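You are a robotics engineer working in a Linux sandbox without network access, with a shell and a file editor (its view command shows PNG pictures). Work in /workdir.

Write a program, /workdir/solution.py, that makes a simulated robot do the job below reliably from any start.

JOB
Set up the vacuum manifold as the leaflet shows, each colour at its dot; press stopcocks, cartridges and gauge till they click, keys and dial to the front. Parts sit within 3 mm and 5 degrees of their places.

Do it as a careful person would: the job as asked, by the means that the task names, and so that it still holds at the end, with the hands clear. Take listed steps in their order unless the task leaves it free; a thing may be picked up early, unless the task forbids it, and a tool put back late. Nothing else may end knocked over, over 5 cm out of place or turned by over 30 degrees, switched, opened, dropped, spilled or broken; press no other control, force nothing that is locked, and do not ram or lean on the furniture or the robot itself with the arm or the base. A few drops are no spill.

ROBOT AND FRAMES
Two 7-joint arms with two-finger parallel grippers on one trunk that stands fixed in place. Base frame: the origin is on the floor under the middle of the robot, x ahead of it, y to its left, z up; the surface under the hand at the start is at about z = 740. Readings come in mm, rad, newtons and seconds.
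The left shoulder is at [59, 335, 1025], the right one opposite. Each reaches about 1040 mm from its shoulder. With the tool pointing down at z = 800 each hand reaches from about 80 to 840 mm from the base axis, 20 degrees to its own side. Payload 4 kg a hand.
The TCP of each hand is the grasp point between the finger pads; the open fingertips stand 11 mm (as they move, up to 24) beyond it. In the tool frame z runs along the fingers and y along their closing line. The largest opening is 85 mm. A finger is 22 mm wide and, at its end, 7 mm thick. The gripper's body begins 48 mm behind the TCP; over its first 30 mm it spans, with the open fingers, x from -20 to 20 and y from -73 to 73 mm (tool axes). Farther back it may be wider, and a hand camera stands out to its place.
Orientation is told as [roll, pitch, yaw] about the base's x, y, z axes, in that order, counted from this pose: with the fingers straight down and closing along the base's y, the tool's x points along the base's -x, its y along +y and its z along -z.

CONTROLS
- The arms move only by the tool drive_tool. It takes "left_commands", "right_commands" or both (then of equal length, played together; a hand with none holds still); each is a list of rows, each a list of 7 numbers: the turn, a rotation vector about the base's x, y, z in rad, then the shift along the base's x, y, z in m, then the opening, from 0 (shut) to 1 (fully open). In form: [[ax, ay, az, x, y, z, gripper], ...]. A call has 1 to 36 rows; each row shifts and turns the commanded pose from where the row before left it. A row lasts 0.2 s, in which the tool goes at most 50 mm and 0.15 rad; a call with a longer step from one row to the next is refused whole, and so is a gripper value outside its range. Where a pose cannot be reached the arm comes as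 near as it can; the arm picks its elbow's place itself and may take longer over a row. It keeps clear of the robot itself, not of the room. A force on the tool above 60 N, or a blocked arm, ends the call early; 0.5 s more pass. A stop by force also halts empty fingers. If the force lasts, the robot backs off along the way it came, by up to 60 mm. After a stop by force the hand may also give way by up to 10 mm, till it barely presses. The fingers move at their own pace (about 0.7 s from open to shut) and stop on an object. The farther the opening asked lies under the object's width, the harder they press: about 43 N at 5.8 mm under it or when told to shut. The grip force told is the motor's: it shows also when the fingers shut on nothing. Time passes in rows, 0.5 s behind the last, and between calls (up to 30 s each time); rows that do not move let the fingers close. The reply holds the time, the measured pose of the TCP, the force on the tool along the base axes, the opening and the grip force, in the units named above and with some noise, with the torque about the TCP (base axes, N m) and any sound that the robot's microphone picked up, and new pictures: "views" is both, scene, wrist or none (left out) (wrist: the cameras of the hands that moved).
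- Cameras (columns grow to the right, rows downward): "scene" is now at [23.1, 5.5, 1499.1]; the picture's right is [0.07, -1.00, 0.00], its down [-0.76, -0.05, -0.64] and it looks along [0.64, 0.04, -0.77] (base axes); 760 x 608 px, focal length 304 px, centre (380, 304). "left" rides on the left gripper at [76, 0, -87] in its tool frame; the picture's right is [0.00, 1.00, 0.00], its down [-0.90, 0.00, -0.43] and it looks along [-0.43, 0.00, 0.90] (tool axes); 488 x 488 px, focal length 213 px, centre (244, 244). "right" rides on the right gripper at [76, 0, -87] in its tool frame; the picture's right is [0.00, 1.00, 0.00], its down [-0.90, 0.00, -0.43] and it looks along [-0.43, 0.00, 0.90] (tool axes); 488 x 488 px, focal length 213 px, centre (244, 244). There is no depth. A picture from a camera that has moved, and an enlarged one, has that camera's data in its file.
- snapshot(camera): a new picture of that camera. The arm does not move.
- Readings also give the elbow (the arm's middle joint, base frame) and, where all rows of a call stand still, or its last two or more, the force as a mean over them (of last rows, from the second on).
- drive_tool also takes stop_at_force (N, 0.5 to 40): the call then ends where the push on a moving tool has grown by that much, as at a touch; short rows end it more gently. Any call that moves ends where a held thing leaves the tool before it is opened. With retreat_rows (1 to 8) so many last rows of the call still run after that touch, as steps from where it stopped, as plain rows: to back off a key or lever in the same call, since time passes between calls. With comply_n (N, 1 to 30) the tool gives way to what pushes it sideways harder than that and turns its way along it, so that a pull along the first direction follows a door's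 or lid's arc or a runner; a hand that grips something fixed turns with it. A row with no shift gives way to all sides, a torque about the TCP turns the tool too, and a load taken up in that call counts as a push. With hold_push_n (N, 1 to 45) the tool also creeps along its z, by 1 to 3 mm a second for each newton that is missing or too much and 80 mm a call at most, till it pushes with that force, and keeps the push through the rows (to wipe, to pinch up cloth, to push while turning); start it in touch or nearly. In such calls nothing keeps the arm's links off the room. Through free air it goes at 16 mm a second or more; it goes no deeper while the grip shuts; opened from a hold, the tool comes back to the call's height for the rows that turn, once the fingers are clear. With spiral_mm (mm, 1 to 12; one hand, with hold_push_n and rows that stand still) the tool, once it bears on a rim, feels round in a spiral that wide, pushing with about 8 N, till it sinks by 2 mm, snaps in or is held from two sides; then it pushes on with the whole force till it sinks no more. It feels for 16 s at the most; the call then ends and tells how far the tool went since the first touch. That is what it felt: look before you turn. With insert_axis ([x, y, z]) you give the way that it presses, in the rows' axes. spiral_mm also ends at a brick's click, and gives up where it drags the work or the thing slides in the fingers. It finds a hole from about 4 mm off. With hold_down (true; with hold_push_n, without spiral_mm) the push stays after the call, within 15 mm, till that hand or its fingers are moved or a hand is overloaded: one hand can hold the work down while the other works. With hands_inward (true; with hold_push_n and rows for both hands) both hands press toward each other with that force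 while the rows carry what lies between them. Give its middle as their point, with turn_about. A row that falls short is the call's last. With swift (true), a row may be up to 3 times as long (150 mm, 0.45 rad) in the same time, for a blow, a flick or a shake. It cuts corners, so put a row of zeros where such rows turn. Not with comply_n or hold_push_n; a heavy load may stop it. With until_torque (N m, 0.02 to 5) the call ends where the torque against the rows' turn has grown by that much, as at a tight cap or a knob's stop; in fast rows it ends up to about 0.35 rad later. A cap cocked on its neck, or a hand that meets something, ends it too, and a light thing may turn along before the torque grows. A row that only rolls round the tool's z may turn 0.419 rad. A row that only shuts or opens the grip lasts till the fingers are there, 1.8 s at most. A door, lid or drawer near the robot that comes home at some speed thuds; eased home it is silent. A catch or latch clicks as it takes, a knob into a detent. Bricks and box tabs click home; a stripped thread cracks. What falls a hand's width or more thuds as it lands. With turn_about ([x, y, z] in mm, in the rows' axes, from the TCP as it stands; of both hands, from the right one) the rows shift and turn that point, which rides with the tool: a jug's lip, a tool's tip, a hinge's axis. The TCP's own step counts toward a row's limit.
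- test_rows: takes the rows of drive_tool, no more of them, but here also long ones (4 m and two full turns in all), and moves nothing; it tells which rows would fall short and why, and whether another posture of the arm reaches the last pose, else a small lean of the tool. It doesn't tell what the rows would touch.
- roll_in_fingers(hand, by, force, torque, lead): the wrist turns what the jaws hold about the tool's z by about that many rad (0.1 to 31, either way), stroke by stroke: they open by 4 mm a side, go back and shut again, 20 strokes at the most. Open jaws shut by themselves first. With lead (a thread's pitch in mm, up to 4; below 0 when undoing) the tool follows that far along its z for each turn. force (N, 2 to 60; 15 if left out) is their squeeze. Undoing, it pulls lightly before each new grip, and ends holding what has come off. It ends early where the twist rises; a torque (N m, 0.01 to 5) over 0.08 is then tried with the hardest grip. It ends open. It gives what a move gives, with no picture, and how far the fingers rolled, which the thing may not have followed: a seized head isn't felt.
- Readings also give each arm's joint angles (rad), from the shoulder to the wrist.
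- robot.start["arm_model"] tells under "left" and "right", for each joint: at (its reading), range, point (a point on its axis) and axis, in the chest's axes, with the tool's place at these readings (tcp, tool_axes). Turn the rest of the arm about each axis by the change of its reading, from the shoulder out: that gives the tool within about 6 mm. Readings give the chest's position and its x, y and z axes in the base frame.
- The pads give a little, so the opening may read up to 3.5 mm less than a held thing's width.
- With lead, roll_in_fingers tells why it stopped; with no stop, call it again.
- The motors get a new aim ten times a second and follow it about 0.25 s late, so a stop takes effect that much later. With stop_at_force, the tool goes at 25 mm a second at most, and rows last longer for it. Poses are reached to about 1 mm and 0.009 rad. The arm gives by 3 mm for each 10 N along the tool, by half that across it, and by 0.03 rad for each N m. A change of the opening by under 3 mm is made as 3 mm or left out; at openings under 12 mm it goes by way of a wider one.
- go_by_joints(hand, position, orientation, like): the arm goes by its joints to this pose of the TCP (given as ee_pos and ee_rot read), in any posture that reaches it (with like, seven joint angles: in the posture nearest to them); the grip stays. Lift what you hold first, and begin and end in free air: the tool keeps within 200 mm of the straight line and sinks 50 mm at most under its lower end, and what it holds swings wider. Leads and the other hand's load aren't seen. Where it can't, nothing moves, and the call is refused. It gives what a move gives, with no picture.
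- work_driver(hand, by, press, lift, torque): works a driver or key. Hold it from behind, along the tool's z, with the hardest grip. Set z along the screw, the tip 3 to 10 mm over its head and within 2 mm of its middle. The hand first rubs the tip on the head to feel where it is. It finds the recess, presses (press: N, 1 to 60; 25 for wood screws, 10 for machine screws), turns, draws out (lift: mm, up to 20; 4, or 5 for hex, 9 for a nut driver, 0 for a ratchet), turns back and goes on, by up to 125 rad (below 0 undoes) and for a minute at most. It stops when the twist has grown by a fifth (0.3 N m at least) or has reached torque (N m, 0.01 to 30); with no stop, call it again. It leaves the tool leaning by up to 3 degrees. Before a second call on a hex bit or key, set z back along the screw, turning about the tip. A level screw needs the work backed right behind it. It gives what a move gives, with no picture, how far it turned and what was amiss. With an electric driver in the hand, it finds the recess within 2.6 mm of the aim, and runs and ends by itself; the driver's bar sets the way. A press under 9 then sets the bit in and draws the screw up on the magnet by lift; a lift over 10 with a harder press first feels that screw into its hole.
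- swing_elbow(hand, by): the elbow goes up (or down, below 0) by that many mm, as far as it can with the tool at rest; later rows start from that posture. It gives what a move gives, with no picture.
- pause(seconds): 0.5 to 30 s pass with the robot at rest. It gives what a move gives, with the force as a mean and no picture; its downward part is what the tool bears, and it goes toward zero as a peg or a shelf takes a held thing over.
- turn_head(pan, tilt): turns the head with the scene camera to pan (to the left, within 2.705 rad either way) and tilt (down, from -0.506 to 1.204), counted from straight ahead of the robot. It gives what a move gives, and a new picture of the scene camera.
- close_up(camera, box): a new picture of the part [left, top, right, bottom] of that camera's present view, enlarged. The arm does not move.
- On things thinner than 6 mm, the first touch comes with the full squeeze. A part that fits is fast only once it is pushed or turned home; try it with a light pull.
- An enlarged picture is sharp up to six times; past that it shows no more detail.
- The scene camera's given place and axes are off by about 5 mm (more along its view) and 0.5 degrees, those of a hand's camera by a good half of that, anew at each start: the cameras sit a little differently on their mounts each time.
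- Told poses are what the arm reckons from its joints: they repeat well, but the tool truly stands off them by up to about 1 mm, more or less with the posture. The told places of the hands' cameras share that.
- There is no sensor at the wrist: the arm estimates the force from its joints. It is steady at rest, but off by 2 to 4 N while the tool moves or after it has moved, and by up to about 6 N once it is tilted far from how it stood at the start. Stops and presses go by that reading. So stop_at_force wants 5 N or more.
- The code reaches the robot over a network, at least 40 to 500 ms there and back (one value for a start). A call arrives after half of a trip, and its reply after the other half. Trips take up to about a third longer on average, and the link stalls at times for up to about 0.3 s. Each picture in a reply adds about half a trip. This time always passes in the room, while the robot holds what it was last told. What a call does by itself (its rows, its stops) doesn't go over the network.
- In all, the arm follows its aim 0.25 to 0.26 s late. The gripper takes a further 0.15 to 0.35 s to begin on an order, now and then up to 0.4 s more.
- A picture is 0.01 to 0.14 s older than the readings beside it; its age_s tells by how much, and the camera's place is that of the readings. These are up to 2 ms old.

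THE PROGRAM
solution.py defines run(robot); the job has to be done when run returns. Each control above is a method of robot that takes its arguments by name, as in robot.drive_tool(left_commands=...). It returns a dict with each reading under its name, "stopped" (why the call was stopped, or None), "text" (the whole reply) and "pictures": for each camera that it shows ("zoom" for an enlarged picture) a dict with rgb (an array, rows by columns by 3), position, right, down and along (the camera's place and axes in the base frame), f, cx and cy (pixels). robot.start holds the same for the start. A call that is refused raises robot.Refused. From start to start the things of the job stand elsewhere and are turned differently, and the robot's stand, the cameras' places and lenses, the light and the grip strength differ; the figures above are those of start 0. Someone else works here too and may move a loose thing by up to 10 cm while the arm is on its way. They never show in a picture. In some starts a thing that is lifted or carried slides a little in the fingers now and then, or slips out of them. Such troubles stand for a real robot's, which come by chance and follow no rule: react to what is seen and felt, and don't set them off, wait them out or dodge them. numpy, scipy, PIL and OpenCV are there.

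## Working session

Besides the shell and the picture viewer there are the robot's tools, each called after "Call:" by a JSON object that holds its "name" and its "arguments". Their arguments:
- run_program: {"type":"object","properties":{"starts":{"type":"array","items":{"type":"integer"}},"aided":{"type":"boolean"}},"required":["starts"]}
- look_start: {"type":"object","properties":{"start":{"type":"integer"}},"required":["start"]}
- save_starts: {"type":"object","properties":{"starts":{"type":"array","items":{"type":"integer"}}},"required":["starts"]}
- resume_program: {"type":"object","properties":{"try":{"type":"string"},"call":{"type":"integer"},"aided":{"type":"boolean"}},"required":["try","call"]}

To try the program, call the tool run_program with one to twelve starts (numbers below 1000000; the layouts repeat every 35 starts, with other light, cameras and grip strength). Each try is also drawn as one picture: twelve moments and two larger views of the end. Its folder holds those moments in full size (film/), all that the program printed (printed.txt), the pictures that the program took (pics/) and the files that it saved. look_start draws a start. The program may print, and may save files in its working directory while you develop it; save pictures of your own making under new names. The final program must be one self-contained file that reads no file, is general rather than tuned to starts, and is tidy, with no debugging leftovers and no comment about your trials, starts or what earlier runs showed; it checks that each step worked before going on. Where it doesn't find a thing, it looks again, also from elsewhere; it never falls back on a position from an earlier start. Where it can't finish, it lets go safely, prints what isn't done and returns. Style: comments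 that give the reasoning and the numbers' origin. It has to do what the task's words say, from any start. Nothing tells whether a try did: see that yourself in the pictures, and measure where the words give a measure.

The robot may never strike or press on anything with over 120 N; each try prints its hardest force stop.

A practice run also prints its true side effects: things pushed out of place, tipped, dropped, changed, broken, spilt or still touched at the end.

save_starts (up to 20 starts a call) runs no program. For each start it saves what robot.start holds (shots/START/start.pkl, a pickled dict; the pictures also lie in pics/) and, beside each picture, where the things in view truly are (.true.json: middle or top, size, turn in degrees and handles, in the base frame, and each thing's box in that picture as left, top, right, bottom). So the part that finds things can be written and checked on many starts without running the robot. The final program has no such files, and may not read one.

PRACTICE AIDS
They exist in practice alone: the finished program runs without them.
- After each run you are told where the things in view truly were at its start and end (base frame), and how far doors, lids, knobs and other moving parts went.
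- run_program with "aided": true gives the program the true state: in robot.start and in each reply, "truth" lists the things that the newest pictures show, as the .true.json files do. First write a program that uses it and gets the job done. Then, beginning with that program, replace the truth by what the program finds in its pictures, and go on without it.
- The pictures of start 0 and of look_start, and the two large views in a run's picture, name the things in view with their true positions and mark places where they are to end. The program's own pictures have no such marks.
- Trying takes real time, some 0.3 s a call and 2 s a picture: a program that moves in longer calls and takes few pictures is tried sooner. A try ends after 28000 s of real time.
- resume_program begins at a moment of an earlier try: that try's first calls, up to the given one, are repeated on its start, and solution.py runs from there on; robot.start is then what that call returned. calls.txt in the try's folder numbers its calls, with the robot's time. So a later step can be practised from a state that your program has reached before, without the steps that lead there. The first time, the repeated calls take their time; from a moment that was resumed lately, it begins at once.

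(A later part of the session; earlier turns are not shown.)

```bash
cd /workdir; cat src/g_job.py
```

```text
# ----------------------------------------------------------------------- job

ATTEMPTS = 14       # for each part


def goals_of(seats):
    """One seat's ways round, or the poses of many seats."""
    return seats[0].poses if len(seats) == 1 else np.array([seat.at for seat in seats])


class Job:
    def __init__(self, robot):
        self.link = Link(robot)
        self.room = room = Room(self.link)
        # The leaflet's steps 2 to 7. Step 1 only shows the base, which stays where it stands.
        self.steps = [
            {t: Seat(room.base, pose((STATION[t.colour], 0, 21)), turns=24) for t in room.vials},
            {room.chamber: Seat(room.base, pose((0, 0, 14)), turns=2)},
            {room.plate: Seat(room.chamber, pose((0, 0, 65)))},
            {t: Seat(room.plate, pose((STATION[t.colour], 0, 19)), clicks=True) for t in room.stopcocks},
            {room.gauge: Seat(room.plate, pose((GAUGE_STATION, 0, 19.5)), clicks=True)},
            {t: Seat(host, pose((0, 0, 25)), turns=24, clicks=True)
             for t, host in zip(room.cartridges, room.stopcocks)}]
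        self.clicked, self.done = set(), set()

    def prepare(self):
        room = self.room
        for hand in room.hands:
            hand.unwind()       # the last joint starts near one end of its range
        for hand in room.hands:
            hand.drive(hand.rows(between(hand.shoulder, hand.at, hand.rest)))
            hand.raise_elbow()
        self.link('turn_head', pan=0.14, tilt=0.9)      # to the middle of the work area
        if not any(room.calibrate() for _ in range(3)):
            raise Trouble('the cameras do not agree on where the base is')
        room.survey()

    # ---- choosing

    def choose(self, thing, seats, penalty=0, anew=False, start=None):
        """The best plan to take a part to one of these seats: from where it is, or as it is held;
        or else `anew` from a stopover, which is at `start` if that is known."""
        room, hand = self.room, None if anew else self.room.holder(thing)
        if hand:
            options = Options(inv(hand.hold)[None], [hand.style], np.zeros(1))
        else:
            start = start if anew else thing.at
            options = grasps(thing, np.eye(4) if start is None else start)
        if seats[0].clicks:
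            options = for_pushing(options)
        return min((best_plan(hand, room.heights(hand, [thing]), start, goals_of(seats), options, penalty)
                    for hand in ([hand] if hand else room.hands)), key=lambda plan: plan.cost)

    def table_seats(self, thing, stances):
        """Free places on the table, well away from its edges."""
        room = self.room
        spots = grid(origin(room.base.at), 400, 50)
        spots = spots[in_area(spots, room.table, 120 + thing.size / 2)]
        poses = (pose(spots)[:, None] @ stances).reshape(-1, 4, 4)
        free = room.heights(without=[thing]).lift(carry(poses, thing.shape.skin(15)), 25) < 1
        return [Seat(None, at) for at in poses[free]]

    def stands(self, thing):
        """Places to stand a part up and take it anew: its rack's free slots, or else the table."""
        if not thing.home:
            return self.table_seats(thing, spin(circle(1 if thing.kind in ROUND else 8)))
        slots = [t.home for t in self.room.things if t.kind == thing.kind
                 and (t is thing or t.host is not t.home.host)]
        return [Seat(slot.host, slot.local @ spin(a)) for slot in slots for a in circle(12)]

    def beds(self, thing):
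        """Places to lay a fallen part down, the same side up."""
        flat = inv(level_frame(thing.kind, thing.at))
        flat = raised(flat, -thing.shape.moved(flat).corners()[..., 2].min())
        return self.table_seats(thing, spin(circle(12)) @ flat)

    def relay(self, thing, stops, seats, best):
        """(plan, stopover) on the way to one of these seats, if that beats `best`."""
        if len(stops) < 2 or not seats:
            return best
        starts = goals_of(stops)[:, None]
        options = grasps(thing, stops[0].at)
        tools, _, costs = for_pushing(options) if seats[0].clicks else options
        onward = np.min([(costs + strain(hand.shoulder, starts @ tools)
                          + strain(hand.shoulder, goals_of(seats)[:, None] @ tools).min(0)).min(1)
                         for hand in self.room.hands], 0)
        for _ in range(8):
            plan = self.choose(thing, stops, onward + 3)
            if plan.cost >= best[0].cost:
                break
            # The second leg's cost was a guess that left crowding out.
            stop = stops[plan.goal]
            extra = self.choose(thing, seats, anew=True, start=stop.at).cost - onward[plan.goal]
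            if plan.cost + extra < best[0].cost:
                best = plan._replace(cost=plan.cost + extra), stop
            if extra < 4:
                break
            onward[norm(origin(starts[:, 0]) - origin(stop.at)) < 1] += extra
        return best

    def plan(self, thing, seat, doubt=0):
        """A plan and the seat that it leads to: the part's own, or else a stopover.
        `doubt` adds to the cost of going straight there."""
        direct = self.choose(thing, [seat])
        best = direct._replace(cost=direct.cost + doubt), seat
        if best[0].cost > 9:
            best = self.relay(thing, self.stands(thing), [seat], best)
        if np.isinf(best[0].cost) and thing.fallen:
            best = self.relay(thing, self.beds(thing), self.stands(thing), best)
        return best

    def sequence(self, step):
        """The order in which the parts of a step get least in each other's way."""
        def effort(thing):
            cost = self.choose(thing, [step[thing]]).cost
            return cost if cost < 9 else min(cost, 7 + self.choose(thing, [step[thing]], anew=True).cost, 50)

        @lru_cache
        def best(todo):
            options = []
            for thing in todo:
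                cost, before, thing.at = effort(thing), thing.at, step[thing].at
                later, order = best(tuple(t for t in todo if t is not thing))
                thing.at = before
                options.append((cost + later, [thing] + order))
            return min(options, key=lambda option: option[0], default=(0, []))

        return best(tuple(step))[1]

    # ---- taking

    def pick(self, thing, seat):
        """Takes the part up, in a way that suits this seat. Tells whether there is such a way."""
        room = self.room
        plan, _ = self.plan(thing, seat)
        if np.isfinite(plan.cost):
            self.glance(plan.hand, thing, thing.at @ plan.grasp, plan.grip.widths[1])
            plan, _ = self.plan(thing, seat)
        if np.isinf(plan.cost):
            return False
        hand, heights, (shut, open_) = plan.hand, room.heights(plan.hand), plan.grip.widths
        tool = thing.at @ plan.grasp
        above = heights.lift(carry(tool, np.vstack(hand_skin(shut, open_))), 8) + 12
        room.travel(hand, raised(tool, above), open_)
        # A last look, from where the arm's own error is nearly that of the grasp.
        view = room.view(hand, around(thing))
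        if view.shows(thing) and not room.track(view, thing, 6):
            raise Trouble(f'the {thing.name} is not where it was')
        tool = thing.at @ plan.grasp
        hand.settle(raised(tool, above))
        if hand.shift((origin(tool) - origin(hand.at)) * Z, 5, stop_at_force=10):
            if hand.at[2, 3] > tool[2, 3] + 2:
                hand.shift(above * Z)
                thing.root.found = False
                raise Trouble(f'the fingers met something over the {thing.name}')
            tool[2, 3] = hand.at[2, 3] + 1      # it was what the part rests on
        hand.settle(tool, tries=2)
        hand.grip(0)
        if abs(hand.width - shut + 0.3) > 2.5:
            width = hand.width
            hand.grip(max(width + 5, open_))
            hand.shift(above * Z, 20)
            thing.found = False
            raise Trouble(f'the fingers shut to {width} mm, which is not the {thing.name}')
        # The fingers have centred the part and squared it; its height is still that of its seat.
        hold = inv(hand.at) @ thing.at
        rolls = hand.rolls and not thing.fallen
        squared = spin(rotvec(hand.at @ inv(thing.at @ plan.grasp))[2] * (not rolls), thing.at[2, :3])
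        thing.at = hand.at @ pose(-origin(hold @ plan.grasp)[1] * Y) @ hold @ squared
        view = room.view(hand, around(thing))
        if view.shows(thing):
            room.measure(view, thing, level(thing.at, 1, 4 if rolls else 0.1))
        hand.take(thing, plan.grip)
        hand.shift((ENTRY[thing.kind] + 5) * Z, 6)
        return True

    def shove(self, thing):
        """Pushes a fallen part 25 mm along with the shut fingers, to where it has more room."""
        room, skin, options = self.room, thing.placed.skin(3), []
        # That is low on a part that lies, and topples one that stands on its head.
        centre = thing.middle + (np.ptp(skin[:, 2]) / 4 - 7.5) * Z
        tips = pinches(0, circle(12), rad([0, -25, 25]), 0)
        for hand in room.hands:
            heights, beside = room.heights(hand, [thing]), room.heights(hand)
            for way, gap in itertools.product(spin(circle(24))[:, :3, 0], (13, 18)):
                start = pose(centre - (((centre - skin) @ way).max() + gap) * way)
                tight = sum(3 * (heights.lift(skin + 25 * way, margin) > 2) for margin in Heights.MARGINS)
                costs = tight + strain(hand.shoulder, start @ tips)
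                if in_area(centre + 40 * way, room.table, 60) or way @ (origin(room.base.at) - centre) > 0:
                    options += [(cost, hand, heights, beside, start @ tip, (gap + 15) * way)
                                for cost, tip in zip(costs, tips)]
        best = np.inf, None, None, None
        for cost, hand, heights, beside, tool, push in sorted(options, key=lambda option: option[0]):
            if cost < best[0] and np.isfinite(beside.crowding(tool, (0, 0))):
                cost += max(heights.crowding(pose(share * push) @ tool, (0, 0)) for share in (0, 0.5, 1))
                best = min(best, (cost, hand, tool, push), key=lambda option: option[0])
        _, hand, tool, push = best
        if not hand:
            raise Trouble(f'there is no way to get at the {thing.name}')
        room.travel(hand, raised(tool, room.clear_height(hand, room.heights(hand), tool, 0)), 0)
        if not hand.shift((origin(tool) - origin(hand.at)) * Z, 5, stop_at_force=10):
            hand.shift(push, 3, stop_at_force=8)
        thing.found = False

    def glance(self, hand, thing, tool, opening=None):
        """Measures a thing, and checks on all else in view, with the hand already turned as it
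        is in `tool`. If the thing is not there, it looks once more from elsewhere."""
        room = self.room
        _, tool = room.viewpoint(hand, thing, attitude(tool)[None])
        for tool in (tool, None):
            if tool is None:
                room.look_at(thing, hand)
            else:
                room.travel(hand, tool, opening)
            view = room.view(hand)
            room.review(view)
            if room.missing():
                break
            if room.track(view, thing, 12):
                if thing.kind == 'stopcock':
                    thing.at = room.find_key(view, thing, thing.at, np.pi)
                return
        else:
            thing.root.found = False
        raise Trouble('moved: ' + ', '.join(thing.name for thing in room.missing()))

    # ---- putting

    def sight(self, hand, seat):
        """Measures the seat from over it, where the camera's error is that which it had in
        measuring the part. Gives the view, if it showed the seat."""
        room, thing = self.room, hand.load
        mark = Thing('seat', rod(30, (0, 1), 'any'), at=raised(seat.at, ENTRY[thing.kind]))
        view = room.view(hand, around(thing, mark))
        if not seat.frame or thing is room.plate or room.track(view, seat.frame, 5):
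            return view
        self.glance(hand, seat.frame, hand.at)

    def approach(self, hand, seat, aside):
        """Brings the part over its seat, `aside` mm toward the seat's back."""
        room, thing = self.room, hand.load
        for _ in range(3):
            plan = self.choose(thing, [seat])
            if np.isinf(plan.cost):
                raise Trouble(f'the {thing.name} does not go to its place held like this')
            tool = pose(aside * seat.at[:3, 1]) @ seat.poses[plan.goal] @ plan.grasp
            if seat.frame and thing is room.plate:      # from above, it hides its seat
                self.glance(hand, seat.frame, tool)
            before = seat.at
            room.travel(hand, raised(tool, room.clear_height(hand, room.heights(hand), tool)))
            if self.sight(hand, seat) and norm(origin(seat.at) - origin(before)) < 8:
                return
        raise Trouble(f'the place of the {thing.name} keeps moving')

    def on_rim(self, hand, seat, aside=0):
        """The tool's pose when the part just touches its seat's mouth."""
        thing = hand.load
        offset = ENTRY[thing.kind] * Z * bool(seat.host) + aside * seat.at[:3, 1]
        return pose(offset) @ seat.nearest(thing.at) @ inv(hand.hold)

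    def feel(self, hand, seat, aside):
        """Sets the part on the rim beside its seat's mouth. That tells how far it has slid down
        in the fingers, which the camera sees poorly. Tells whether the rim was there."""
        tool = self.on_rim(hand, seat, aside)
        hand.settle(raised(tool, hand.at[2, 3] - tool[2, 3]), tries=2)
        hand.sink(tool[2, 3])
        slide = hand.at[2, 3] - tool[2, 3]
        met = -3 < slide < 15
        if met:
            # Nothing slides up by itself; a lower touch is the mouth's taper.
            hand.hold = inv(hand.at) @ raised(hand.at @ hand.hold, -max(slide, -1))
        return met

    def follow(self, hand, view):
        """Measures the part in the hand, whose height has been felt. It may also have slid
        sideways along the pads, swung about their closing line or rolled; each is believed only
        where it fits clearly better. Tells whether the part sits about as was thought."""
        thing, closing = hand.load, hand.at[:3, 1]
        if not view.shows(thing):
            return True
        trials = [self.room.trial(view, thing, freedom(
            thing.at, [slide * np.cross(closing, Z), 0.3 * closing],
            [rad(swing) * closing, rad(2 * hand.rolls) * Z]), reach)
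            for slide, swing, reach in ((0.5, 0.3, 1.5), (4, 0.3, 6), (4, 5, 7))]
        before, best = thing.at, max(share for share, _ in trials)
        if best > 0.55:
            thing.at = next(at for share, at in trials if share > best - 0.1)
        if thing.kind == 'stopcock':
            # Once it has clicked it can't be turned. The pads let the key roll by 25 degrees.
            thing.at = self.room.find_key(view, thing, thing.at, rad(32))
        change, hand.hold = inv(before) @ thing.at, inv(hand.at) @ thing.at
        return norm(origin(change)) < 3 and tilt(change) < rad(2) and abs(heading(change)) < rad(4)

    def line_up(self, hand, seat):
        """Brings the part to just over its seat's mouth, with its place in the hand made sure."""
        # 5.5 mm aside, a tip is 4 mm from both the mouth and the outside of the narrowest rim.
        for aside in (5.5, -5.5, 5.5):
            self.approach(hand, seat, aside)
            clicks, met = self.link.clicks, self.feel(hand, seat, aside)
            if self.link.clicks > clicks:
                return      # it was off by as much, and has gone in
            hand.shift(max(self.on_rim(hand, seat)[2, 3] - hand.at[2, 3] + 4, 4) * Z, 4)
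            view = self.sight(hand, seat)
            if view and self.follow(hand, view) and met:
                return
        raise Trouble(f'the {hand.load.name} does not meet the rim of its place')

    def enter(self, hand, seat):
        """Lowers the part into its seat, and feels round where it catches on the rim."""
        thing, firm, clicks = hand.load, hand.style.firm, self.link.clicks
        tool, entry = self.on_rim(hand, seat), ENTRY[thing.kind]
        rim = tool[2, 3]
        # A tip sticks up to 2 mm deep in a socket's tapered mouth; too deep, it is outside.
        least, most = (2.6, entry - PUSH_FITS[thing.kind] + 2.2) if seat.clicks else (entry - 1.7, entry + 3)

        def inside():
            return self.link.clicks > clicks or least < rim - hand.at[2, 3] < most

        # In a weak grip the part would swing if its tip were dragged over the rim, so it is set
        # down at one spot after another.
        for offset in grid(3 * Z, 3.3, 1.5):
            hand.settle(pose(offset) @ tool)
            free = hand.force
            hand.sink(rim - entry)
            if firm or hand.at[2, 3] < rim - 0.5:
                break
            hand.shift(3 * Z)
        if not inside():
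            hand.wiggle(1.5 if firm else 2.5)
        if firm and not inside():
            hand.shift((0, 0, 0), hold_push_n=10, spiral_mm=4, insert_axis=[0, 0, -1])
            hand.unload(free)
            hand.sink(rim - entry)
        if not inside():
            hand.shift((entry + 5) * Z, 4)
            raise Trouble(f'the {thing.name} does not go in')
        if seat.clicks and self.link.clicks == clicks:
            # The pads slip at about 30 N, and a part in a weak grip tips over much sooner.
            hand.press(free, 26 if firm else 12, rim - entry - 3)

    def place(self, hand, seat):
        """Puts the part in, pressed as hard as the grip allows, and lets go."""
        thing, clicks = hand.load, self.link.clicks
        if not seat.host:
            self.approach(hand, seat, 0)
            hand.sink(self.on_rim(hand, seat)[2, 3])
        else:
            self.line_up(hand, seat)
            if self.link.clicks == clicks:
                self.enter(hand, seat)
        if seat.clicks and self.link.clicks > clicks:
            self.clicked.add(thing)
        hand.load, thing.host, thing.at = None, seat.host, seat.nearest(thing.at)
        if thing.kind == 'chamber' and seat.host:
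            thing.at = seat.at      # it is the same both ways round; the plate's seat is not
        hand.grip(hand.style.widths[1])
        hand.shift(max(self.room.clear_height(hand, self.room.heights(hand), hand.at), 10) * Z, 12)

    def push_home(self, thing, seat):
        """Presses on the part's top with the fingertips till it clicks."""
        room = self.room
        plan = min((best_plan(hand, room.heights(hand, [thing]), None, seat.at[None], pokes(thing))
                    for hand in room.hands), key=lambda plan: plan.cost + plan.hand.resting)
        if np.isinf(plan.cost):
            raise Trouble(f'there is no way to press on the {thing.name}')
        hand = plan.hand
        room.travel(hand, raised(seat.at @ plan.grasp, 20), plan.grip.widths[0])
        if not room.track(room.view(hand, around(thing, margin=40)), seat.frame, 5):
            raise Trouble(f'the {seat.frame.name} is not where it was')
        tool = seat.at @ plan.grasp
        hand.settle(raised(tool, 12))
        free, clicks = hand.force, self.link.clicks
        hand.sink(tool[2, 3])
        if self.link.clicks == clicks:
            hand.press(free, 50, tool[2, 3] - 4)    # push fits take 45 N at the most
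        hand.shift(20 * Z, 10)
        if self.link.clicks > clicks:
            self.clicked.add(thing)

    # ---- checking

    def check(self, thing, seat):
        """Measures how the part sits, if need be from a second side. Gives its error as a share
        of the job's 3 mm and 5 degrees, and its pose; the error is infinite if it doesn't show."""
        room, best = self.room, (np.inf, None)
        for twists in ((-60, 0, 60), (-100, 100)):
            hand = room.look_at(thing, twists=twists)
            view = room.view(hand, around(thing))
            if not room.track(view, seat.frame, 5):
                self.glance(hand, seat.frame, hand.at)
                continue
            loose = freedom(thing.at, [0.5 * X, 0.5 * Y, 3 * Z], rad([2 * X, 2 * Y, 5 * Z]))
            share, at = room.trial(view, thing, loose, reach=4)
            if share > SURE_EDGES:
                if thing.kind == 'stopcock':
                    at = room.find_key(view, thing, at, rad(32))
                miss = inv(seat.nearest(at)) @ at
                angle = tilt(miss) if thing.kind in ROUND else norm(rotvec(miss))
                # The height shows poorly through glass; it has been felt, or told by the click.
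                error = max(norm(origin(miss) * (1, 1, 0.4)) / 3, angle / rad(5))
                if error < best[0]:
                    best = error, at
            if best[0] < 1:
                break
        return best

    def secure(self, thing, seat):
        """Makes sure that a part which has been put in sits right and fast. One that doesn't is
        left marked as loose, to be put in anew, unless it has clicked and can't be moved."""
        error, at = self.check(thing, seat)
        for _ in range(2):
            facing = at is not None and (thing.kind in ROUND or abs(heading(inv(seat.at) @ at)) < rad(4))
            if seat.clicks and facing and thing not in self.clicked:
                self.push_home(thing, seat)
                error, at = self.check(thing, seat)
        if thing in self.clicked or (error < 1 and not seat.clicks):
            return error < 1
        thing.host, thing.found, thing.at = None, at is not None, thing.at if at is None else at
        raise Trouble(f'the {thing.name} does not sit right')

    # ---- the whole

    def install(self, thing, seat, may_wait=False):
        """Gets a part into its place, starting from wherever each mishap leaves it."""
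        room, misses = self.room, 0
        for _ in range(ATTEMPTS):
            with carrying_on():
                if room.missing():
                    room.survey()
                if thing.host is not seat.host and not room.holder(thing):
                    misses = 0
                    if not self.pick(thing, seat):
                        if may_wait:
                            return
                        if thing.host or not thing.small:
                            break
                        self.shove(thing)
                if room.holder(thing):
                    # After two misses the part is set down and taken anew, to get a better hold.
                    plan, bound = self.plan(thing, seat, doubt=50 * (misses > 1))
                    misses += 1
                    self.place(plan.hand, bound)
                if thing.host is seat.host:
                    if self.secure(thing, seat):
                        self.done.add(thing)
                    return
        raise Trouble(f'gave up on the {thing.name}')

    def work(self):
        self.prepare()
        for step in self.steps:
            # A part that can't be got at waits till the others of its step are out of its way.
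            for thing in self.sequence(step):
                self.install(thing, step[thing], may_wait=True)
            for thing, seat in step.items():
                if thing.host is not seat.host:
                    self.install(thing, seat)
        # The plate only lies on the chamber, and all the pressing was done on it.
        plate = self.room.plate
        if self.check(plate, self.steps[2][plate])[0] > 1:
            self.done.discard(plate)

    def set_down(self, hand):
        """Stands what the hand holds in its rack, or else lowers it onto the table as it is held."""
        thing = hand.load
        as_held = raised(attitude(thing.at), thing.at[2, 3] - thing.placed.corners()[..., 2].min())
        for seats in (self.stands(thing), self.table_seats(thing, spin(circle(8)) @ as_held)):
            with carrying_on():
                plan = self.choose(thing, seats) if seats and hand.load else None
                if plan and np.isfinite(plan.cost):
                    self.place(hand, seats[plan.goal if len(seats) > 1 else 0])

    def wind_up(self):
        """Frees the hands and clears them away, and tells what isn't done."""
        for hand in self.room.hands:
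            if hand.load:
                self.set_down(hand)
        for hand in self.room.hands:
            with carrying_on():
                self.room.travel(hand, hand.rest)
        left = [thing.name for step in self.steps for thing in step if thing not in self.done]
        print('not done: ' + ', '.join(left) if left else 'the manifold is set up')


def run(robot):
    job = Job(robot)
    with carrying_on():
        job.work()
    job.wind_up()
```

```bash
cd /workdir; cat dev/debug.py dev/drops.py dev/build.sh dev/sum.sh dev/mkresume.py dev/ov.py; ls dev; ls
```

```text
# ---- development hooks
import pickle, time, os, traceback
np.set_printoptions(precision=2, suppress=True, linewidth=220)
_log = open('log.txt', 'w', buffering=1)
_n = [0]
def L(*a): print(*a, file=_log)
_print = print
def print(*a, **k):
    _print(*a, **k)
    if 'file' not in k: _print('>>>', *a, file=_log)
_call = Link.__call__
_truth = []
def _true(t):
    if not _truth: return ''
    things = _truth[0].get('things', _truth[0]) if isinstance(_truth[0], dict) else _truth[0]
    for u in things:
        w = u['name'].split()
        if w[-1] == t.kind and (t.colour is None or w[0] == t.colour):
            e = t.middle - u['centre']
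            return f"| err {e.round(1)} yaw {0 if t.kind in ROUND else np.degrees(wrapped(heading(t.at) - rad(u['yaw']))):.0f} tilt {np.degrees(tilt(t.at)):.0f}/{u['tilt']}"
    return ''
def _logged(self, control, **k):
    _n[0] += 1
    r = _call(self, control, **k)
    side = k.get('hand') or ('left' if 'left_commands' in k else 'right' if 'right_commands' in k else None)
    if side:
        rows = np.array(k.get(side + '_commands', [[0] * 7]))
        extra = [l for l in r['text'].split('\n') if l and not l.startswith(('left', 'right', 'chest', 'head', 'clock'))]
        L(_n[0], f"t{r['clock']:.0f}", side[0], control[:5], len(rows), (rows[:, 3:6].sum(0) * 1000).round(1), 'at', r[side + '_ee_pos'], 'F', r[side + '_contact_force'], 'w', r[side + '_grip_width'], r[side + '_grip_force'], *( ['q', r[side + '_joint angles']] if len(rows) > 12 else []), *extra)
    else: L(_n[0], control, k)
    if 'truth' in r and r.get('pictures'): _truth[:] = [r['truth']]
    return r
Link.__call__ = _logged
_fit = fit
os.makedirs('ov', exist_ok=True)
_k = [0]
def fit(views, loose, others, spans, cameras=(), leads=()):
    before = {t: t.at for t in loose}
    q = _fit(views, loose, others, spans, cameras, leads)
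    for t in loose:
        L('   fit', t.name, f'q{q[t]:.2f}', 'd', (origin(t.at) - origin(before[t])).round(1), np.degrees(rotvec(t.at @ inv(before[t]))).round(1), 'at', origin(t.at).round(1), np.degrees(heading(t.at)).round(1), _true(t))
    for c in cameras: L('   mount', origin(c.mount), np.degrees(rotvec(c.mount)))
    if len(views) == 1:
        v = views[0]
        if not hasattr(v, 'canvas'): v.canvas = np.clip(v.rgb[..., ::-1], 0, 255).astype(np.uint8).copy(); v.number = _n[0]
        for t in loose:
            P = carry(t.at, edges(v, t, others, 3).points)
            for p in v.pixel(P): cv2.circle(v.canvas, tuple(np.round(p).astype(int).tolist()), 1, (255, 0, 255) if q[t] > SURE_EDGES else (0, 0, 255), -1)
        cv2.imwrite(f'ov/{v.number:03d}.jpg', v.canvas)
    return q
_vinit, _balance, _rinit = View.__init__, View.balance, Room.__init__
_room = []
def _ri(self, link): _rinit(self, link); _room.append(self)
def _vi(self, picture, camera, blind): _vinit(self, picture, camera, blind); self.picture = picture
def _bal(self, scene):
    _balance(self, scene)
    self.canvas = np.clip(self.rgb[..., ::-1], 0, 255).astype(np.uint8).copy(); self.number = _n[0]
    cv2.imwrite(f'ov/{self.number:03d}.jpg', self.canvas)
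    room = _room[0]
    pickle.dump(dict(picture=dict(self.picture, rgb=cv2.imencode('.jpg', self.picture['rgb'], [cv2.IMWRITE_JPEG_QUALITY, 97, cv2.IMWRITE_JPEG_SAMPLING_FACTOR, cv2.IMWRITE_JPEG_SAMPLING_FACTOR_444])[1]), mount=self.camera.mount, gain=self.camera.gain, blind=self.blind.fields(),
                     things=[(t.at if t.found else None, room.things.index(t.host) if t.host else None) for t in room.things], tools=[h.at for h in room.hands], table=room.table), open(f'ov/{self.number:03d}.pkl', 'wb'))
    return self
View.__init__, View.balance, Room.__init__ = _vi, _bal, _ri
_search = search
def search(view, labels, thing, stances, places, step):
    s, at = _search(view, labels, thing, stances, places, step)
    L('   search', thing.name, len(places), f'{s:.2f}', origin(at).round(1))
    return s, at
def _wrap(cls, name):
    f = getattr(cls, name)
    def g(self, *a, **k):
        L(f'== {name}', *[x.name if isinstance(x, Thing) else x.side for x in a if isinstance(x, (Thing, Hand))], f'cpu{time.process_time():.0f}')
        r = f(self, *a, **k)
        if name == 'check': L('   check', round(r[0], 2))
        if name == 'plan' and np.isfinite(r[0].cost): L('   plan', r[0].hand.side, f'cost {r[0].cost:.1f} width {r[0].grip.widths} spot {r[0].grip.spot} lean {np.degrees(tilt(r[0].grasp @ DOWN)):.0f}', 'direct' if r[1] is a[1] else f'relay {origin(r[1].at).round()} tilt {np.degrees(tilt(r[1].at)):.0f}')
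        return r
    setattr(cls, name, g)
for _c, _names in ((Job, 'install pick plan shove approach feel enter push_home check'), (Hand, 'press wiggle'), (Room, 'survey calibrate find_fallen')):
    for _name in _names.split(): _wrap(_c, _name)
_on_rim = Job.on_rim
def _rim(self, hand, seat, aside=0):
    t = _on_rim(self, hand, seat, aside); L('   rim', origin(t).round(1)); return t
Job.on_rim = _rim
_run = run
def run(robot):
    try: _run(robot)
    except Exception: print(traceback.format_exc())

# ---- development: lets parts go on purpose, to try the recovery
_pick = Job.pick
_drops = []
def _dropping(self, thing, seat):
    if not _pick(self, thing, seat): return False
    if not _drops:
        rng = np.random.default_rng(int(abs(self.link.robot.start['left_ee_pos'][0]) * 10))
        room = self.room
        _drops.extend([rng, {group[rng.integers(len(group))] for group in DROP_GROUPS(room)}])
        print('drops', [t.name for t in _drops[1]])
    rng, chosen = _drops
    if thing in chosen:
        chosen.discard(thing)
        hand = self.room.holder(thing)
        way = unit((origin(seat.at) - origin(thing.at)) * (1, 1, 0)) * rng.uniform(20, 110)
        tools = pose(np.outer(np.linspace(0, 1, 6), way)) @ hand.at
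        hand.shift(max(self.room.clear_height(hand, self.room.heights(hand), tools).max(), 0) * Z + rng.uniform(0, 25) * Z)
        hand.shift(way)
        hand.load, thing.found = None, False
        hand.grip(hand.width + 12); hand.grip(hand.opening)
        raise Trouble(f'DROPPED the {thing.name}')
    return True
Job.pick = _dropping
#!/bin/bash
# usage: build.sh [extra files appended]
cd /workdir; cat src/*.py "$@" > solution.py; python3 -m py_compile solution.py && wc -l solution.py; rm -rf __pycache__
#!/bin/bash
# the story of a try in short
for d in /workdir/runs/$1*; do echo "--- $d"; grep -v "fit key" $d/log.txt | grep -n -E "^== (install|shove|push_home)|   plan .*(relay|width \(.*, -)|>>>|   check (inf|[1-9])" | cut -c1-${2:-130} | sed 's/ cpu[0-9]*//' | awk '/== install/{h=$0;next}{if(h!=""){print h;h=""};print}' | uniq -f1 -c | cut -c6-; done
"""mkresume.py RUN CALL [snippet.py]: builds solution.py so that it goes on from that call with the room as it was last saved"""
import sys,glob,pickle,base64,subprocess,re
import numpy as np
run,call=sys.argv[1],int(sys.argv[2])
d=glob.glob(f'/workdir/runs/{run}')[0]
log=open(d+'/log.txt').read()
cam={int(m[1]):m[2] for m in re.finditer(r"^(\d+) \w+ \{'camera': '(\w+)'",log,re.M)}
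files=sorted((int(f.split('/')[-1][:-4]),f) for f in glob.glob(d+'/ov/*.pkl'))
mounts={}; homes={}
for n,f in files:
    if n>call: break
    s=pickle.load(open(f,'rb')); mounts[cam[n]]=(s['mount'].tolist(),np.array(s['gain']).tolist()); things=s['things']
    for i,(at,h) in enumerate(things):
        if h in (3,4) and at is not None and things[h][0] is not None:
            local=np.linalg.inv(things[h][0])@at
            if i not in homes or n<45: homes[i]=(h,local.tolist())
state=dict(table=np.array(s.get('table',[(170,-540),(960,800)])).tolist(),mounts=mounts,homes=homes,things=[(None if at is None else at.tolist(),h) for at,h in things])
snippet=open(sys.argv[3]).read() if len(sys.argv)>3 else 'job.work()'
body='\n'.join('        '+l for l in snippet.splitlines())
open('/tmp/resume_hook.py','w').write(open('/workdir/dev/debug.py').read()+f'''
STATE={state!r}
def run(robot):
    try:
        _n[0]={call}
        robot.start['pictures']={{s: robot.snapshot(camera=s)['pictures'][s] for s in ('left','right')}}
        robot.start.update({{k: v for k, v in robot.pause(seconds=0.5).items() if k != 'pictures'}})
        job=Job(robot); room=job.room; by={{t.name:t for t in room.things}}
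        for t,(at,h) in zip(room.things,STATE['things']):
            t.found=at is not None; t.at=np.eye(4) if at is None else np.array(at); t.host=None if h is None else room.things[h]
        for i,(h,local) in STATE['homes'].items():
            x=min(SLOTS[round(room.things[h].size)],key=lambda x:abs(x-local[0][3]))
            room.things[i].home=Seat(room.things[h],pose((x,0,RACK_TOP-ENTRY[room.things[i].kind])),turns=24)
        for c,name in ((room.camera,'scene'),(room.hands[0].camera,'left'),(room.hands[1].camera,'right')):
            c.mount,c.gain=map(np.array,STATE['mounts'][name])
        for h in room.hands: h.opening=round(h.width)
        seat_of={{t:s for step in job.steps for t,s in step.items()}}
        for t,s in seat_of.items():
            if t.host is s.host:
                job.done.add(t)
                if s.clicks: job.clicked.add(t)
        room.table=np.array(STATE['table'])
        job.prepare=lambda: None
{body}
    except Exception: print(traceback.format_exc())
''')
subprocess.run(['dev/build.sh','/tmp/resume_hook.py'],cwd='/workdir')
import sys,glob
sys.path.insert(0,'/workdir/dev')
from mont import mont
import os
if os.path.exists("/tmp/m.png"): os.remove("/tmp/m.png")
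d=glob.glob(f'/workdir/runs/{sys.argv[1]}*')[0]
fs=[(glob.glob(f'{d}/ov/{int(n):03d}.jpg')+glob.glob(f'{d}/pics/{int(n):03d}_*.png'))[0] for n in sys.argv[2:]]
mont(fs,'/tmp/m.png',min(4,len(fs)),488)
at.sh
base0.py
base1.py
bench.py
build.sh
data.py
debug.py
dimfit.py
dims.py
dims2.py
drops.py
eng0.py
gaugepos.py
layouts.py
lg.sh
lib.py
meas.py
mkresume.py
mont.py
ov.py
presses.py
rackdims.py
slides.py
sn_look.py
sn_lost.py
sub.py
sum.sh
t1.py
t2.py
t3.py
t4.py
tcal.py
tfall.py
tkey.py
tplan.py
tstock.py
dev
pics
runs
shots
solution.py
src
start0
```

```bash
cd /workdir; d=$(ls -d runs/035*); ls $d; grep -v "fit key" $d/log.txt | awk '/^690 /,/^760 /' | cut -c1-220
```

```text
calls.txt
film
film.png
log.txt
ov
pics
printed.txt
solution.py
690 t1441 l drive 14 [  0.    0.  -27.1] at [648.5, -250.0, 803.8] F [2.7, 0.1, 0.3] w 15.2 47.1 q [0.639, 1.124, -0.124, 0.981, -0.33, 0.457, 0.674] stopped in row 14 (left hand): the force on the tool changed by as muc
   rim [ 643.  -252.1  803.8]
691 t1442 l drive 2 [0. 0. 4.] at [647.8, -250.0, 807.9] F [0.9, 0.0, -0.6] w 15.2 47.1
692 close_up {'camera': 'left', 'box': [165, 197, 327, 359]}
   fit rack q0.49 d [ 0.2 -0.2  0. ] [0. 0. 0.] at [ 651.1 -184.6  740. ] -89.6 
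   search rack 21 0.04 [ 651.  -188.4  740. ]
   fit yellow cartridge q0.92 d [ 0.5 -0.7 -0. ] [ 0.3  0.2 -0. ] at [ 656.7 -267.3  759.7] -59.5 | err [-1.1  0.8 -0.3] yaw 0 tilt 0/1
   fit yellow cartridge q0.92 d [ 0.7 -1.  -0. ] [ 0.  0. -0.] at [ 656.9 -267.6  759.7] -59.5 | err [-1.1  0.6 -0.3] yaw 0 tilt 0/1
   fit yellow cartridge q0.92 d [ 0.   0.2 -0. ] [ 1.1  0.6 -0. ] at [ 656.2 -266.4  759.7] -59.5 | err [-1.4  1.2 -0.3] yaw 0 tilt 1/1
== enter left cpu214
   rim [ 642.6 -251.3  803.7]
693 t1444 l drive 1 [-5.2 -1.3 -1.2] at [642.7, -251.0, 806.5] F [-0.1, -0.9, 0.2] w 15.2 46.6
694 t1447 l drive 12 [  0.    0.  -21.8] at [642.7, -251.1, 796.1] F [0.2, -0.8, 0.8] w 15.2 46.1 stopped in row 12 (left hand): the force on the tool changed by as much as was asked; the commanded pose now lies on the r
695 t1448 l drive 1 [0. 0. 0.] at [642.7, -251.1, 795.9] F [1.5, -1.2, 0.6] w 27.2 0.1
696 t1450 l drive 5 [ 0.   0.  55.4] at [642.3, -250.9, 851.2] F [0.2, -0.5, -0.7] w 27.2 0.1
== pick yellow cartridge cpu214
== plan yellow cartridge cpu214
   plan right cost 1.4 width (15, 27) spot (0, 0, 15) lean 30 direct
697 t1458 l drive 33 [-262.3  810.9  148.8] at [380.6, 559.9, 1002.0] F [0.5, -0.5, -0.3] w 27.2 0.0 q [-0.19, 0.264, 0.564, 1.735, -0.159, 1.183, 0.19]
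698 t1463 r drive 23 [ 231.2   61.8 -121.3] at [651.6, -268.8, 879.3] F [1.3, 1.1, -0.5] w 27.6 0.0 q [0.063, 0.808, 0.408, 1.384, -0.904, 1.171, -1.154]
699 snapshot {'camera': 'right'}
   fit yellow cartridge q0.84 d [ 1.8 -0.2  0. ] [0.  0.  0.2] at [ 653.5 -268.7  748.5] -59.4 | err [ 0.5  0.3 -0.5] yaw 0 tilt 0/0
== plan yellow cartridge cpu214
   plan right cost 1.4 width (15, 27) spot (0, 0, 15) lean 30 direct
700 t1471 r drive 33 [  1.8  12.3 -30.1] at [653.9, -256.1, 849.9] F [-0.3, 0.0, -0.9] w 27.6 0.1 q [0.428, 0.99, 0.143, 1.037, 0.384, 1.318, 1.112]
701 close_up {'camera': 'right', 'box': [161, 136, 323, 298]}
   fit yellow cartridge q0.72 d [-1.8  0.7  0. ] [0.  0.  0.1] at [ 651.6 -268.   748.5] -59.3 | err [-1.4  1.  -0.5] yaw 0 tilt 0/0
   search yellow cartridge 29 0.65 [ 650.5 -267.7  748.5]
   fit yellow cartridge q0.72 d [ 1.2 -0.3  0. ] [0.  0.  0.1] at [ 651.6 -268.   748.5] -59.3 | err [-1.4  1.  -0.5] yaw 0 tilt 0/0
702 t1473 r drive 1 [-2.4  0.3 -0.7] at [651.1, -255.9, 850.0] F [0.8, 0.5, -0.8] w 27.6 0.1
703 t1476 r drive 12 [  0.    0.  -59.8] at [651.3, -255.4, 789.1] F [0.7, 0.8, -0.1] w 27.6 0.2
704 t1478 r drive 1 [0. 0. 0.] at [651.3, -255.9, 789.9] F [0.3, 1.6, -0.2] w 15.6 46.7
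705 close_up {'camera': 'right', 'box': [162, 228, 324, 390]}
   fit yellow cartridge q0.37 d [-0.5 -2.5  0. ] [ 0. -0.  0.] at [ 651.  -270.5  748.5] -59.3 | err [-1.  -1.5 -0.5] yaw 0 tilt 0/0
706 t1479 r drive 3 [ 0.  0. 12.] at [651.5, -255.6, 801.4] F [2.0, 0.4, -1.0] w 15.6 46.7
== plan yellow cartridge cpu215
   plan right cost 0.9 width (15, 27) spot (0, 0, 15) lean 30 direct
== approach right cpu215
707 t1486 r drive 31 [-267.3  355.9  157.9] at [383.8, 99.9, 959.1] F [0.6, -0.3, -0.3] w 15.6 47.0 q [0.75, 0.756, 0.188, 1.162, -0.588, 1.525, -0.967]
708 close_up {'camera': 'right', 'box': [134, 149, 372, 387]}
   fit plate q0.89 d [1.7 0.4 0. ] [ 0.  0. -0.] at [429.5 102.9 819. ] 2.1 | err [1.5 0.9 0. ] yaw 0 tilt 0/0
== feel right cpu215
   rim [385.9 100.8 911.4]
709 t1488 r drive 1 [2.1 0.9 0. ] at [385.4, 101.0, 959.4] F [0.7, -0.9, -0.4] w 15.6 46.3
710 t1492 r drive 20 [  0.   0. -60.] at [385.6, 101.2, 911.8] F [0.2, 0.1, 1.1] w 15.6 47.1 q [0.761, 0.803, 0.201, 1.229, -0.606, 1.426, -0.902] stopped in row 17 (right hand): the force on the tool changed by as much 
   rim [386.1  95.3 911.8]
711 t1493 r drive 2 [0. 0. 4.] at [385.2, 101.1, 915.5] F [0.6, 0.6, -0.1] w 15.6 46.6
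712 close_up {'camera': 'right', 'box': [158, 195, 349, 386]}
   fit plate q0.86 d [-0.1 -0.3  0. ] [ 0.   0.  -0.1] at [429.4 102.6 819. ] 2.0 | err [1.4 0.6 0. ] yaw 0 tilt 0/0
   fit yellow cartridge q0.15 d [-0.1  1.   0. ] [-0.  -0.1 -0. ] at [374.7 107.7 873.6] -177.8 | err [ 1.4 -0.3 -0.4] yaw 0 tilt 0/1
   fit yellow cartridge q0.31 d [-4.8  3.1  0. ] [-0.1 -0.1 -0. ] at [369.9 109.7 873.6] -177.8 | err [-3.3  1.8 -0.4] yaw 0 tilt 1/1
   fit yellow cartridge q0.44 d [ 1.3 -0.   0. ] [-3.5 -6.7 -0. ] at [376.1 106.6 873.6] -177.6 | err [-0.8  0.6 -0.7] yaw 0 tilt 8/1
== enter right cpu216
   rim [385.9  95.  911.8]
713 t1495 r drive 1 [ 0.7 -6.1 -0.7] at [385.6, 95.3, 914.8] F [2.4, 0.6, -0.4] w 15.6 46.8
714 t1497 r drive 13 [  0.   0. -22.] at [386.8, 94.0, 911.4] F [1.6, 0.6, -1.5] w 15.6 46.8 q [0.744, 0.798, 0.194, 1.244, -0.609, 1.424, -0.887] stopped in row 8 (right hand): the force on the tool changed by as much a
== wiggle cpu216
715 t1502 r drive 18 [  0.   0. -12.] at [387.1, 94.3, 909.4] F [-0.4, -4.7, 15.8] w 15.6 46.4 q [0.737, 0.806, 0.188, 1.239, -0.611, 1.428, -0.88]
716 t1503 r drive 2 [ 0.  0. 10.] at [386.8, 94.4, 909.6] F [1.3, -1.7, 1.5] w 15.6 46.5
717 t1520 r drive 1 [0. 0. 0.] at [387.8, 92.5, 909.2] F [1.5, 0.7, 6.9] w 15.6 46.6 the right tool went since the first touch: [1.0, -1.7, -0.2]
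718 t1521 r drive 1 [0.  0.  4.6] at [387.7, 92.0, 909.5] F [2.0, 2.5, 0.6] w 15.6 46.6
719 t1523 r drive 10 [  0.    0.  -16.7] at [387.9, 92.0, 909.7] F [2.2, 2.5, 0.8] w 15.6 46.7 stopped in row 6 (right hand): the force on the tool changed by as much as was asked; the commanded pose now lies on the row'
720 t1524 r drive 4 [ 0.  0. 12.] at [388.5, 90.4, 921.1] F [0.5, 0.8, -3.1] w 15.6 46.9
>>> the yellow cartridge does not go in
== plan yellow cartridge cpu216
   plan right cost 0.9 width (15, 27) spot (0, 0, 15) lean 30 direct
== approach right cpu216
721 t1527 r drive 7 [-2.8 10.1 38.2] at [385.5, 100.4, 959.3] F [0.2, 1.7, -1.4] w 15.6 47.0
722 close_up {'camera': 'right', 'box': [135, 150, 371, 386]}
   fit plate q0.31 d [-2.4  2.1  0. ] [ 0.   0.  -0.6] at [427.  104.7 819. ] 1.4 | err [11.   2.7 -3. ] yaw -1 tilt 0/1
   search plate 21 -0.07 [432.4 104.6 819. ]
723 t1530 r drive 8 [ 43.9 -47.8  13.7] at [428.7, 52.1, 973.1] F [0.6, 0.1, 0.1] w 15.6 46.7
724 snapshot {'camera': 'right'}
   fit plate q0.27 d [-1.   2.4  0. ] [ 0.   0.  -0.9] at [428.3 105.  819. ] 1.2 | err [12.3  3.  -3. ] yaw -1 tilt 0/1
   search plate 121 0.34 [417.4 104.6 819. ]
   fit plate q0.73 d [-0.5 -0.1  0. ] [0.  0.  0.9] at [416.9 104.5 819. ] 1.4 | err [ 0.9  2.5 -3. ] yaw -1 tilt 0/1
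725 t1533 r drive 7 [-55.5  50.7 -13.8] at [374.0, 102.6, 959.6] F [0.8, -0.3, -1.3] w 15.6 46.4
726 close_up {'camera': 'right', 'box': [135, 150, 371, 386]}
   fit plate q0.67 d [-3.   0.4  0. ] [0.  0.  0.6] at [413.8 104.9 819. ] 2.0 | err [-2.2  2.9 -3. ] yaw 0 tilt 0/1
   search plate 21 0.12 [414.9 103.5 819. ]
   fit plate q0.70 d [0.2 1.2 0. ] [0.  0.  0.2] at [415.  104.6 819. ] 1.7 | err [-1.   2.6 -3. ] yaw -0 tilt 0/1
== feel right cpu218
   rim [371.4 102.8 911.8]
727 t1535 r drive 1 [-2.6  0.2  0. ] at [371.0, 103.3, 958.7] F [1.7, 0.4, -0.4] w 15.6 47.4
728 t1540 r drive 20 [  0.    0.  -58.9] at [370.9, 103.3, 908.4] F [1.6, 0.8, 1.5] w 15.6 46.3 q [0.763, 0.782, 0.168, 1.283, -0.6, 1.379, -0.918] stopped in row 20 (right hand): the force on the tool changed by as much
   rim [371.5  97.3 911.8]
729 t1541 r drive 2 [0.  0.  7.4] at [370.9, 103.2, 915.9] F [1.6, 0.0, -2.2] w 15.6 47.3
730 close_up {'camera': 'right', 'box': [157, 194, 349, 386]}
   fit plate q0.54 d [-2.   1.4  0. ] [0.  0.  0.9] at [413. 106. 819.] 2.6 | err [-3.  4. -3.] yaw 1 tilt 0/1
   search plate 21 0.11 [413.  107.6 819. ]
   fit plate q0.51 d [-0.5 -1.3  0. ] [ 0.   0.  -0.5] at [412.5 106.3 819. ] 2.7 | err [-3.5  4.3 -3. ] yaw 1 tilt 0/1
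   fit yellow cartridge q0.04 d [0.1 0.1 0. ] [0. 0. 0.] at [360.3 109.  874.1] -178.4 | err [ 1.4 -1.  -0.9] yaw 0 tilt 0/0
   fit yellow cartridge q0.33 d [-4.8  3.4  0. ] [-0.1 -0.1 -0. ] at [355.4 112.4 874.1] -178.4 | err [-3.7  2.4 -0.9] yaw 0 tilt 0/0
   fit yellow cartridge q0.48 d [0.2 0.9 0. ] [-2.9 -5.3 -0. ] at [360.4 109.9 874.1] -178.3 | err [-1.4  1.4 -1. ] yaw 0 tilt 6/0
== approach right cpu219
731 t1544 r drive 7 [ -1.  -10.7  41.5] at [370.1, 93.0, 957.5] F [1.3, -0.1, 0.0] w 15.6 46.7
732 close_up {'camera': 'right', 'box': [139, 158, 367, 386]}
   fit plate q0.65 d [ 1.  -0.9  0. ] [ 0.   0.  -0.8] at [414.  105.1 819. ] 1.8 | err [-2.   3.1 -3. ] yaw -0 tilt 0/1
   search plate 21 0.12 [415. 104. 819.]
   fit plate q0.68 d [-1.1  1.3  0. ] [0.  0.  0.9] at [413.9 105.3 819. ] 2.0 | err [-2.1  3.3 -3. ] yaw 0 tilt 0/1
== feel right cpu219
   rim [370.7  92.2 911.8]
733 t1546 r drive 1 [ 0.6 -0.8  0. ] at [371.2, 91.5, 957.1] F [1.7, 0.4, 0.3] w 15.6 46.4
734 t1547 r drive 1 [-0.5  0.7  0.4] at [370.3, 93.0, 957.5] F [1.8, 0.2, -0.2] w 15.6 46.8
735 t1551 r drive 20 [  0.    0.  -57.7] at [370.3, 92.5, 915.8] F [1.2, 0.4, 0.8] w 15.6 46.7 q [0.744, 0.757, 0.157, 1.307, -0.586, 1.382, -0.904] stopped in row 15 (right hand): the force on the tool changed by as muc
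   rim [370.5  97.7 915.8]
736 t1552 r drive 2 [0. 0. 4.] at [370.0, 92.5, 919.4] F [2.0, 0.5, -0.8] w 15.6 46.8
737 close_up {'camera': 'right', 'box': [163, 196, 343, 376]}
   fit plate q0.37 d [0.1 0.  0. ] [ 0.   0.  -0.2] at [414.  105.4 819. ] 1.8 | err [-2.   3.4 -3. ] yaw -0 tilt 0/1
   search plate 21 0.08 [415.9 105.3 819. ]
738 t1555 r drive 9 [ 43.9 -37.2  53.6] at [414.1, 54.6, 973.6] F [0.8, 1.4, -0.8] w 15.6 46.9
739 snapshot {'camera': 'right'}
   fit plate q0.72 d [ 3.  -0.9  0. ] [ 0.   0.  -0.1] at [416.9 104.4 819. ] 1.9 | err [ 0.9  2.4 -3. ] yaw -0 tilt 0/1
   search plate 121 0.34 [416.9 104.3 819. ]
   fit plate q0.69 d [0.  0.6 0. ] [0.  0.  0.8] at [417.  104.9 819. ] 1.3 | err [ 1.   2.9 -3. ] yaw -1 tilt 0/1
== approach right cpu220
740 t1559 r drive 8 [-40.8  47.8 -14.3] at [373.1, 102.5, 959.3] F [2.7, 0.3, -0.5] w 15.6 46.5
741 close_up {'camera': 'right', 'box': [140, 149, 367, 376]}
   fit plate q0.64 d [-3.2  0.5  0. ] [ 0.   0.  -0.2] at [413.8 104.8 819. ] 1.8 | err [-2.2  2.8 -3. ] yaw -0 tilt 0/1
   search plate 21 0.11 [415.9 105.4 819. ]
   fit plate q0.67 d [-2.2 -0.2  0. ] [0.  0.  0.1] at [413.7 105.1 819. ] 2.0 | err [-2.3  3.1 -3. ] yaw 0 tilt 0/1
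== feel right cpu221
   rim [370.1 103.  915.8]
742 t1560 r drive 1 [-3.   0.5  0. ] at [370.5, 103.8, 959.0] F [1.5, 0.0, -0.7] w 15.6 46.5
743 t1561 r drive 1 [-0.4 -0.8  0.3] at [369.9, 102.5, 959.6] F [1.5, -0.4, -0.4] w 15.6 46.8
744 t1566 r drive 19 [  0.    0.  -55.8] at [369.6, 102.5, 908.5] F [1.2, 1.3, 1.4] w 15.6 47.0 q [0.744, 0.778, 0.129, 1.286, -0.578, 1.367, -0.923] stopped in row 19 (right hand): the force on the tool changed by as mu
   rim [370.3  97.5 915.8]
745 t1568 r drive 3 [ 0.   0.  11.3] at [369.3, 102.4, 919.9] F [2.1, -0.2, -0.1] w 15.6 46.5
746 close_up {'camera': 'right', 'box': [160, 191, 345, 376]}
   fit plate q0.45 d [-1.1  1.4  0. ] [0.  0.  0.8] at [412.7 106.5 819. ] 2.8 | err [-3.3  4.5 -3. ] yaw 1 tilt 0/1
   search plate 21 0.09 [414.7 108.1 819. ]
   fit yellow cartridge q0.07 d [-0.4 -0.1 -0. ] [-0.  -0.1 -0. ] at [358.4 108.1 874.1] -178.0 | err [ 1.2 -1.  -4.9] yaw 0 tilt 0/1
   fit yellow cartridge q0.12 d [-0.4  1.1  0. ] [-0. -0. -0.] at [358.4 109.3 874.1] -178.0 | err [ 1.3  0.2 -4.9] yaw 0 tilt 0/1
   fit yellow cartridge q0.12 d [-0.4  0.7  0. ] [-1.8 -3.4 -0. ] at [358.3 108.9 874.1] -177.9 | err [-0.6  0.8 -5. ] yaw 0 tilt 4/1
>>> the yellow cartridge does not meet the rim of its place
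== plan yellow cartridge cpu221
   plan right cost 4.9 width (15, 27) spot (0, 0, 15) lean 30 relay [ 652. -269.  748.] tilt 0
== approach right cpu221
747 t1576 r drive 33 [ 287.1 -356.  -103.6] at [656.9, -253.4, 816.0] F [2.4, 2.7, -0.6] w 15.6 47.1 q [0.41, 1.045, 0.087, 1.033, 0.445, 1.286, 1.042]
748 close_up {'camera': 'right', 'box': [145, 180, 341, 376]}
   fit rack q0.83 d [0.3 0.4 0. ] [ 0.   0.  -0.5] at [ 651.4 -184.1  740. ] -90.1 
== feel right cpu222
   rim [ 656.  -253.2  801.3]
749 t1578 r drive 1 [-0.9  0.2  0. ] at [656.7, -253.1, 816.2] F [2.0, 2.1, -0.7] w 15.6 47.5
750 t1578 r drive 1 [-0.7 -0.1 -0.2] at [655.3, -253.2, 816.1] F [1.8, 1.6, -1.1] w 15.6 46.5
751 t1582 r drive 13 [  0.    0.  -26.8] at [655.6, -253.0, 797.2] F [2.5, 0.2, 0.2] w 15.6 46.9 q [0.407, 1.073, 0.084, 1.035, 0.44, 1.265, 1.028] stopped in row 13 (right hand): the force on the tool changed by as much
   rim [ 651.2 -256.   801.3]
752 t1583 r drive 3 [0.  0.  8.1] at [655.4, -253.3, 805.6] F [1.4, 1.2, -0.7] w 15.6 47.0
753 close_up {'camera': 'right', 'box': [152, 193, 335, 376]}
   fit rack q0.78 d [-0.2 -0.4  0. ] [0.  0.  0.1] at [ 651.2 -184.5  740. ] -90.1 
   search rack 21 0.07 [ 652.4 -186.1  740. ]
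   fit yellow cartridge q0.28 d [-0.7  0.5  0. ] [-0.1  0.   0. ] at [ 654.6 -265.1  759.8] -60.1 | err [-1.3  1.  -5.1] yaw 0 tilt 0/0
   fit yellow cartridge q0.25 d [-0.6  1.   0. ] [ 0. -0. -0.] at [ 654.7 -264.5  759.8] -60.1 | err [-1.3  1.5 -5.1] yaw 0 tilt 0/0
   fit yellow cartridge q0.24 d [-0.5  4.3  0. ] [ 6.1 -0.  -0. ] at [ 654.9 -261.2  759.8] -59.9 | err [-1.1  1.6 -5.3] yaw 0 tilt 6/0
== approach right cpu222
754 t1586 r drive 5 [-9.  -5.8 10.7] at [646.5, -259.1, 815.7] F [2.2, 1.6, -1.4] w 15.6 46.6
755 close_up {'camera': 'right', 'box': [141, 172, 345, 376]}
   fit rack q0.82 d [0.  0.4 0. ] [0. 0. 0.] at [ 651.3 -184.1  740. ] -90.1 
== feel right cpu222
   rim [ 646.4 -258.7  801.3]
756 t1589 r drive 13 [  0.    0.  -26.4] at [646.4, -258.9, 797.4] F [1.3, 0.4, -0.4] w 15.6 46.5 q [0.405, 1.049, 0.084, 1.094, 0.447, 1.234, 1.014] stopped in row 13 (right hand): the force on the tool changed by as mu
   rim [ 651.2 -256.   801.3]
757 t1591 r drive 2 [0.  0.  7.9] at [646.3, -259.1, 804.6] F [2.5, 0.8, -0.1] w 15.6 46.6
758 close_up {'camera': 'right', 'box': [148, 186, 338, 376]}
   fit rack q0.83 d [-0.1 -0.   0. ] [0.  0.  0.1] at [ 651.2 -184.2  740. ] -90.0 
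   fit yellow cartridge q0.16 d [-0.7 -0.3  0. ] [ 0.1 -0.  -0. ] at [ 645.6 -271.7  758.8] -60.1 | err [-1.4  0.3 -5.1] yaw 0 tilt 0/0
   fit yellow cartridge q0.19 d [-0.1  1.8  0. ] [ 0. -0. -0.] at [ 646.1 -269.6  758.8] -60.1 | err [-0.9  2.5 -5.2] yaw 0 tilt 0/0
   fit yellow cartridge q0.23 d [-0.7  3.4  0. ] [ 4.8 -0.  -0. ] at [ 645.6 -268.   758.8] -60.0 | err [-1.4  1.5 -5.3] yaw 0 tilt 5/0
== approach right cpu222
759 t1593 r drive 5 [ 9.6  5.8 11.7] at [655.7, -253.5, 816.0] F [2.6, 0.4, -0.8] w 15.6 46.5
760 close_up {'camera': 'right', 'box': [145, 180, 341, 376]}
```

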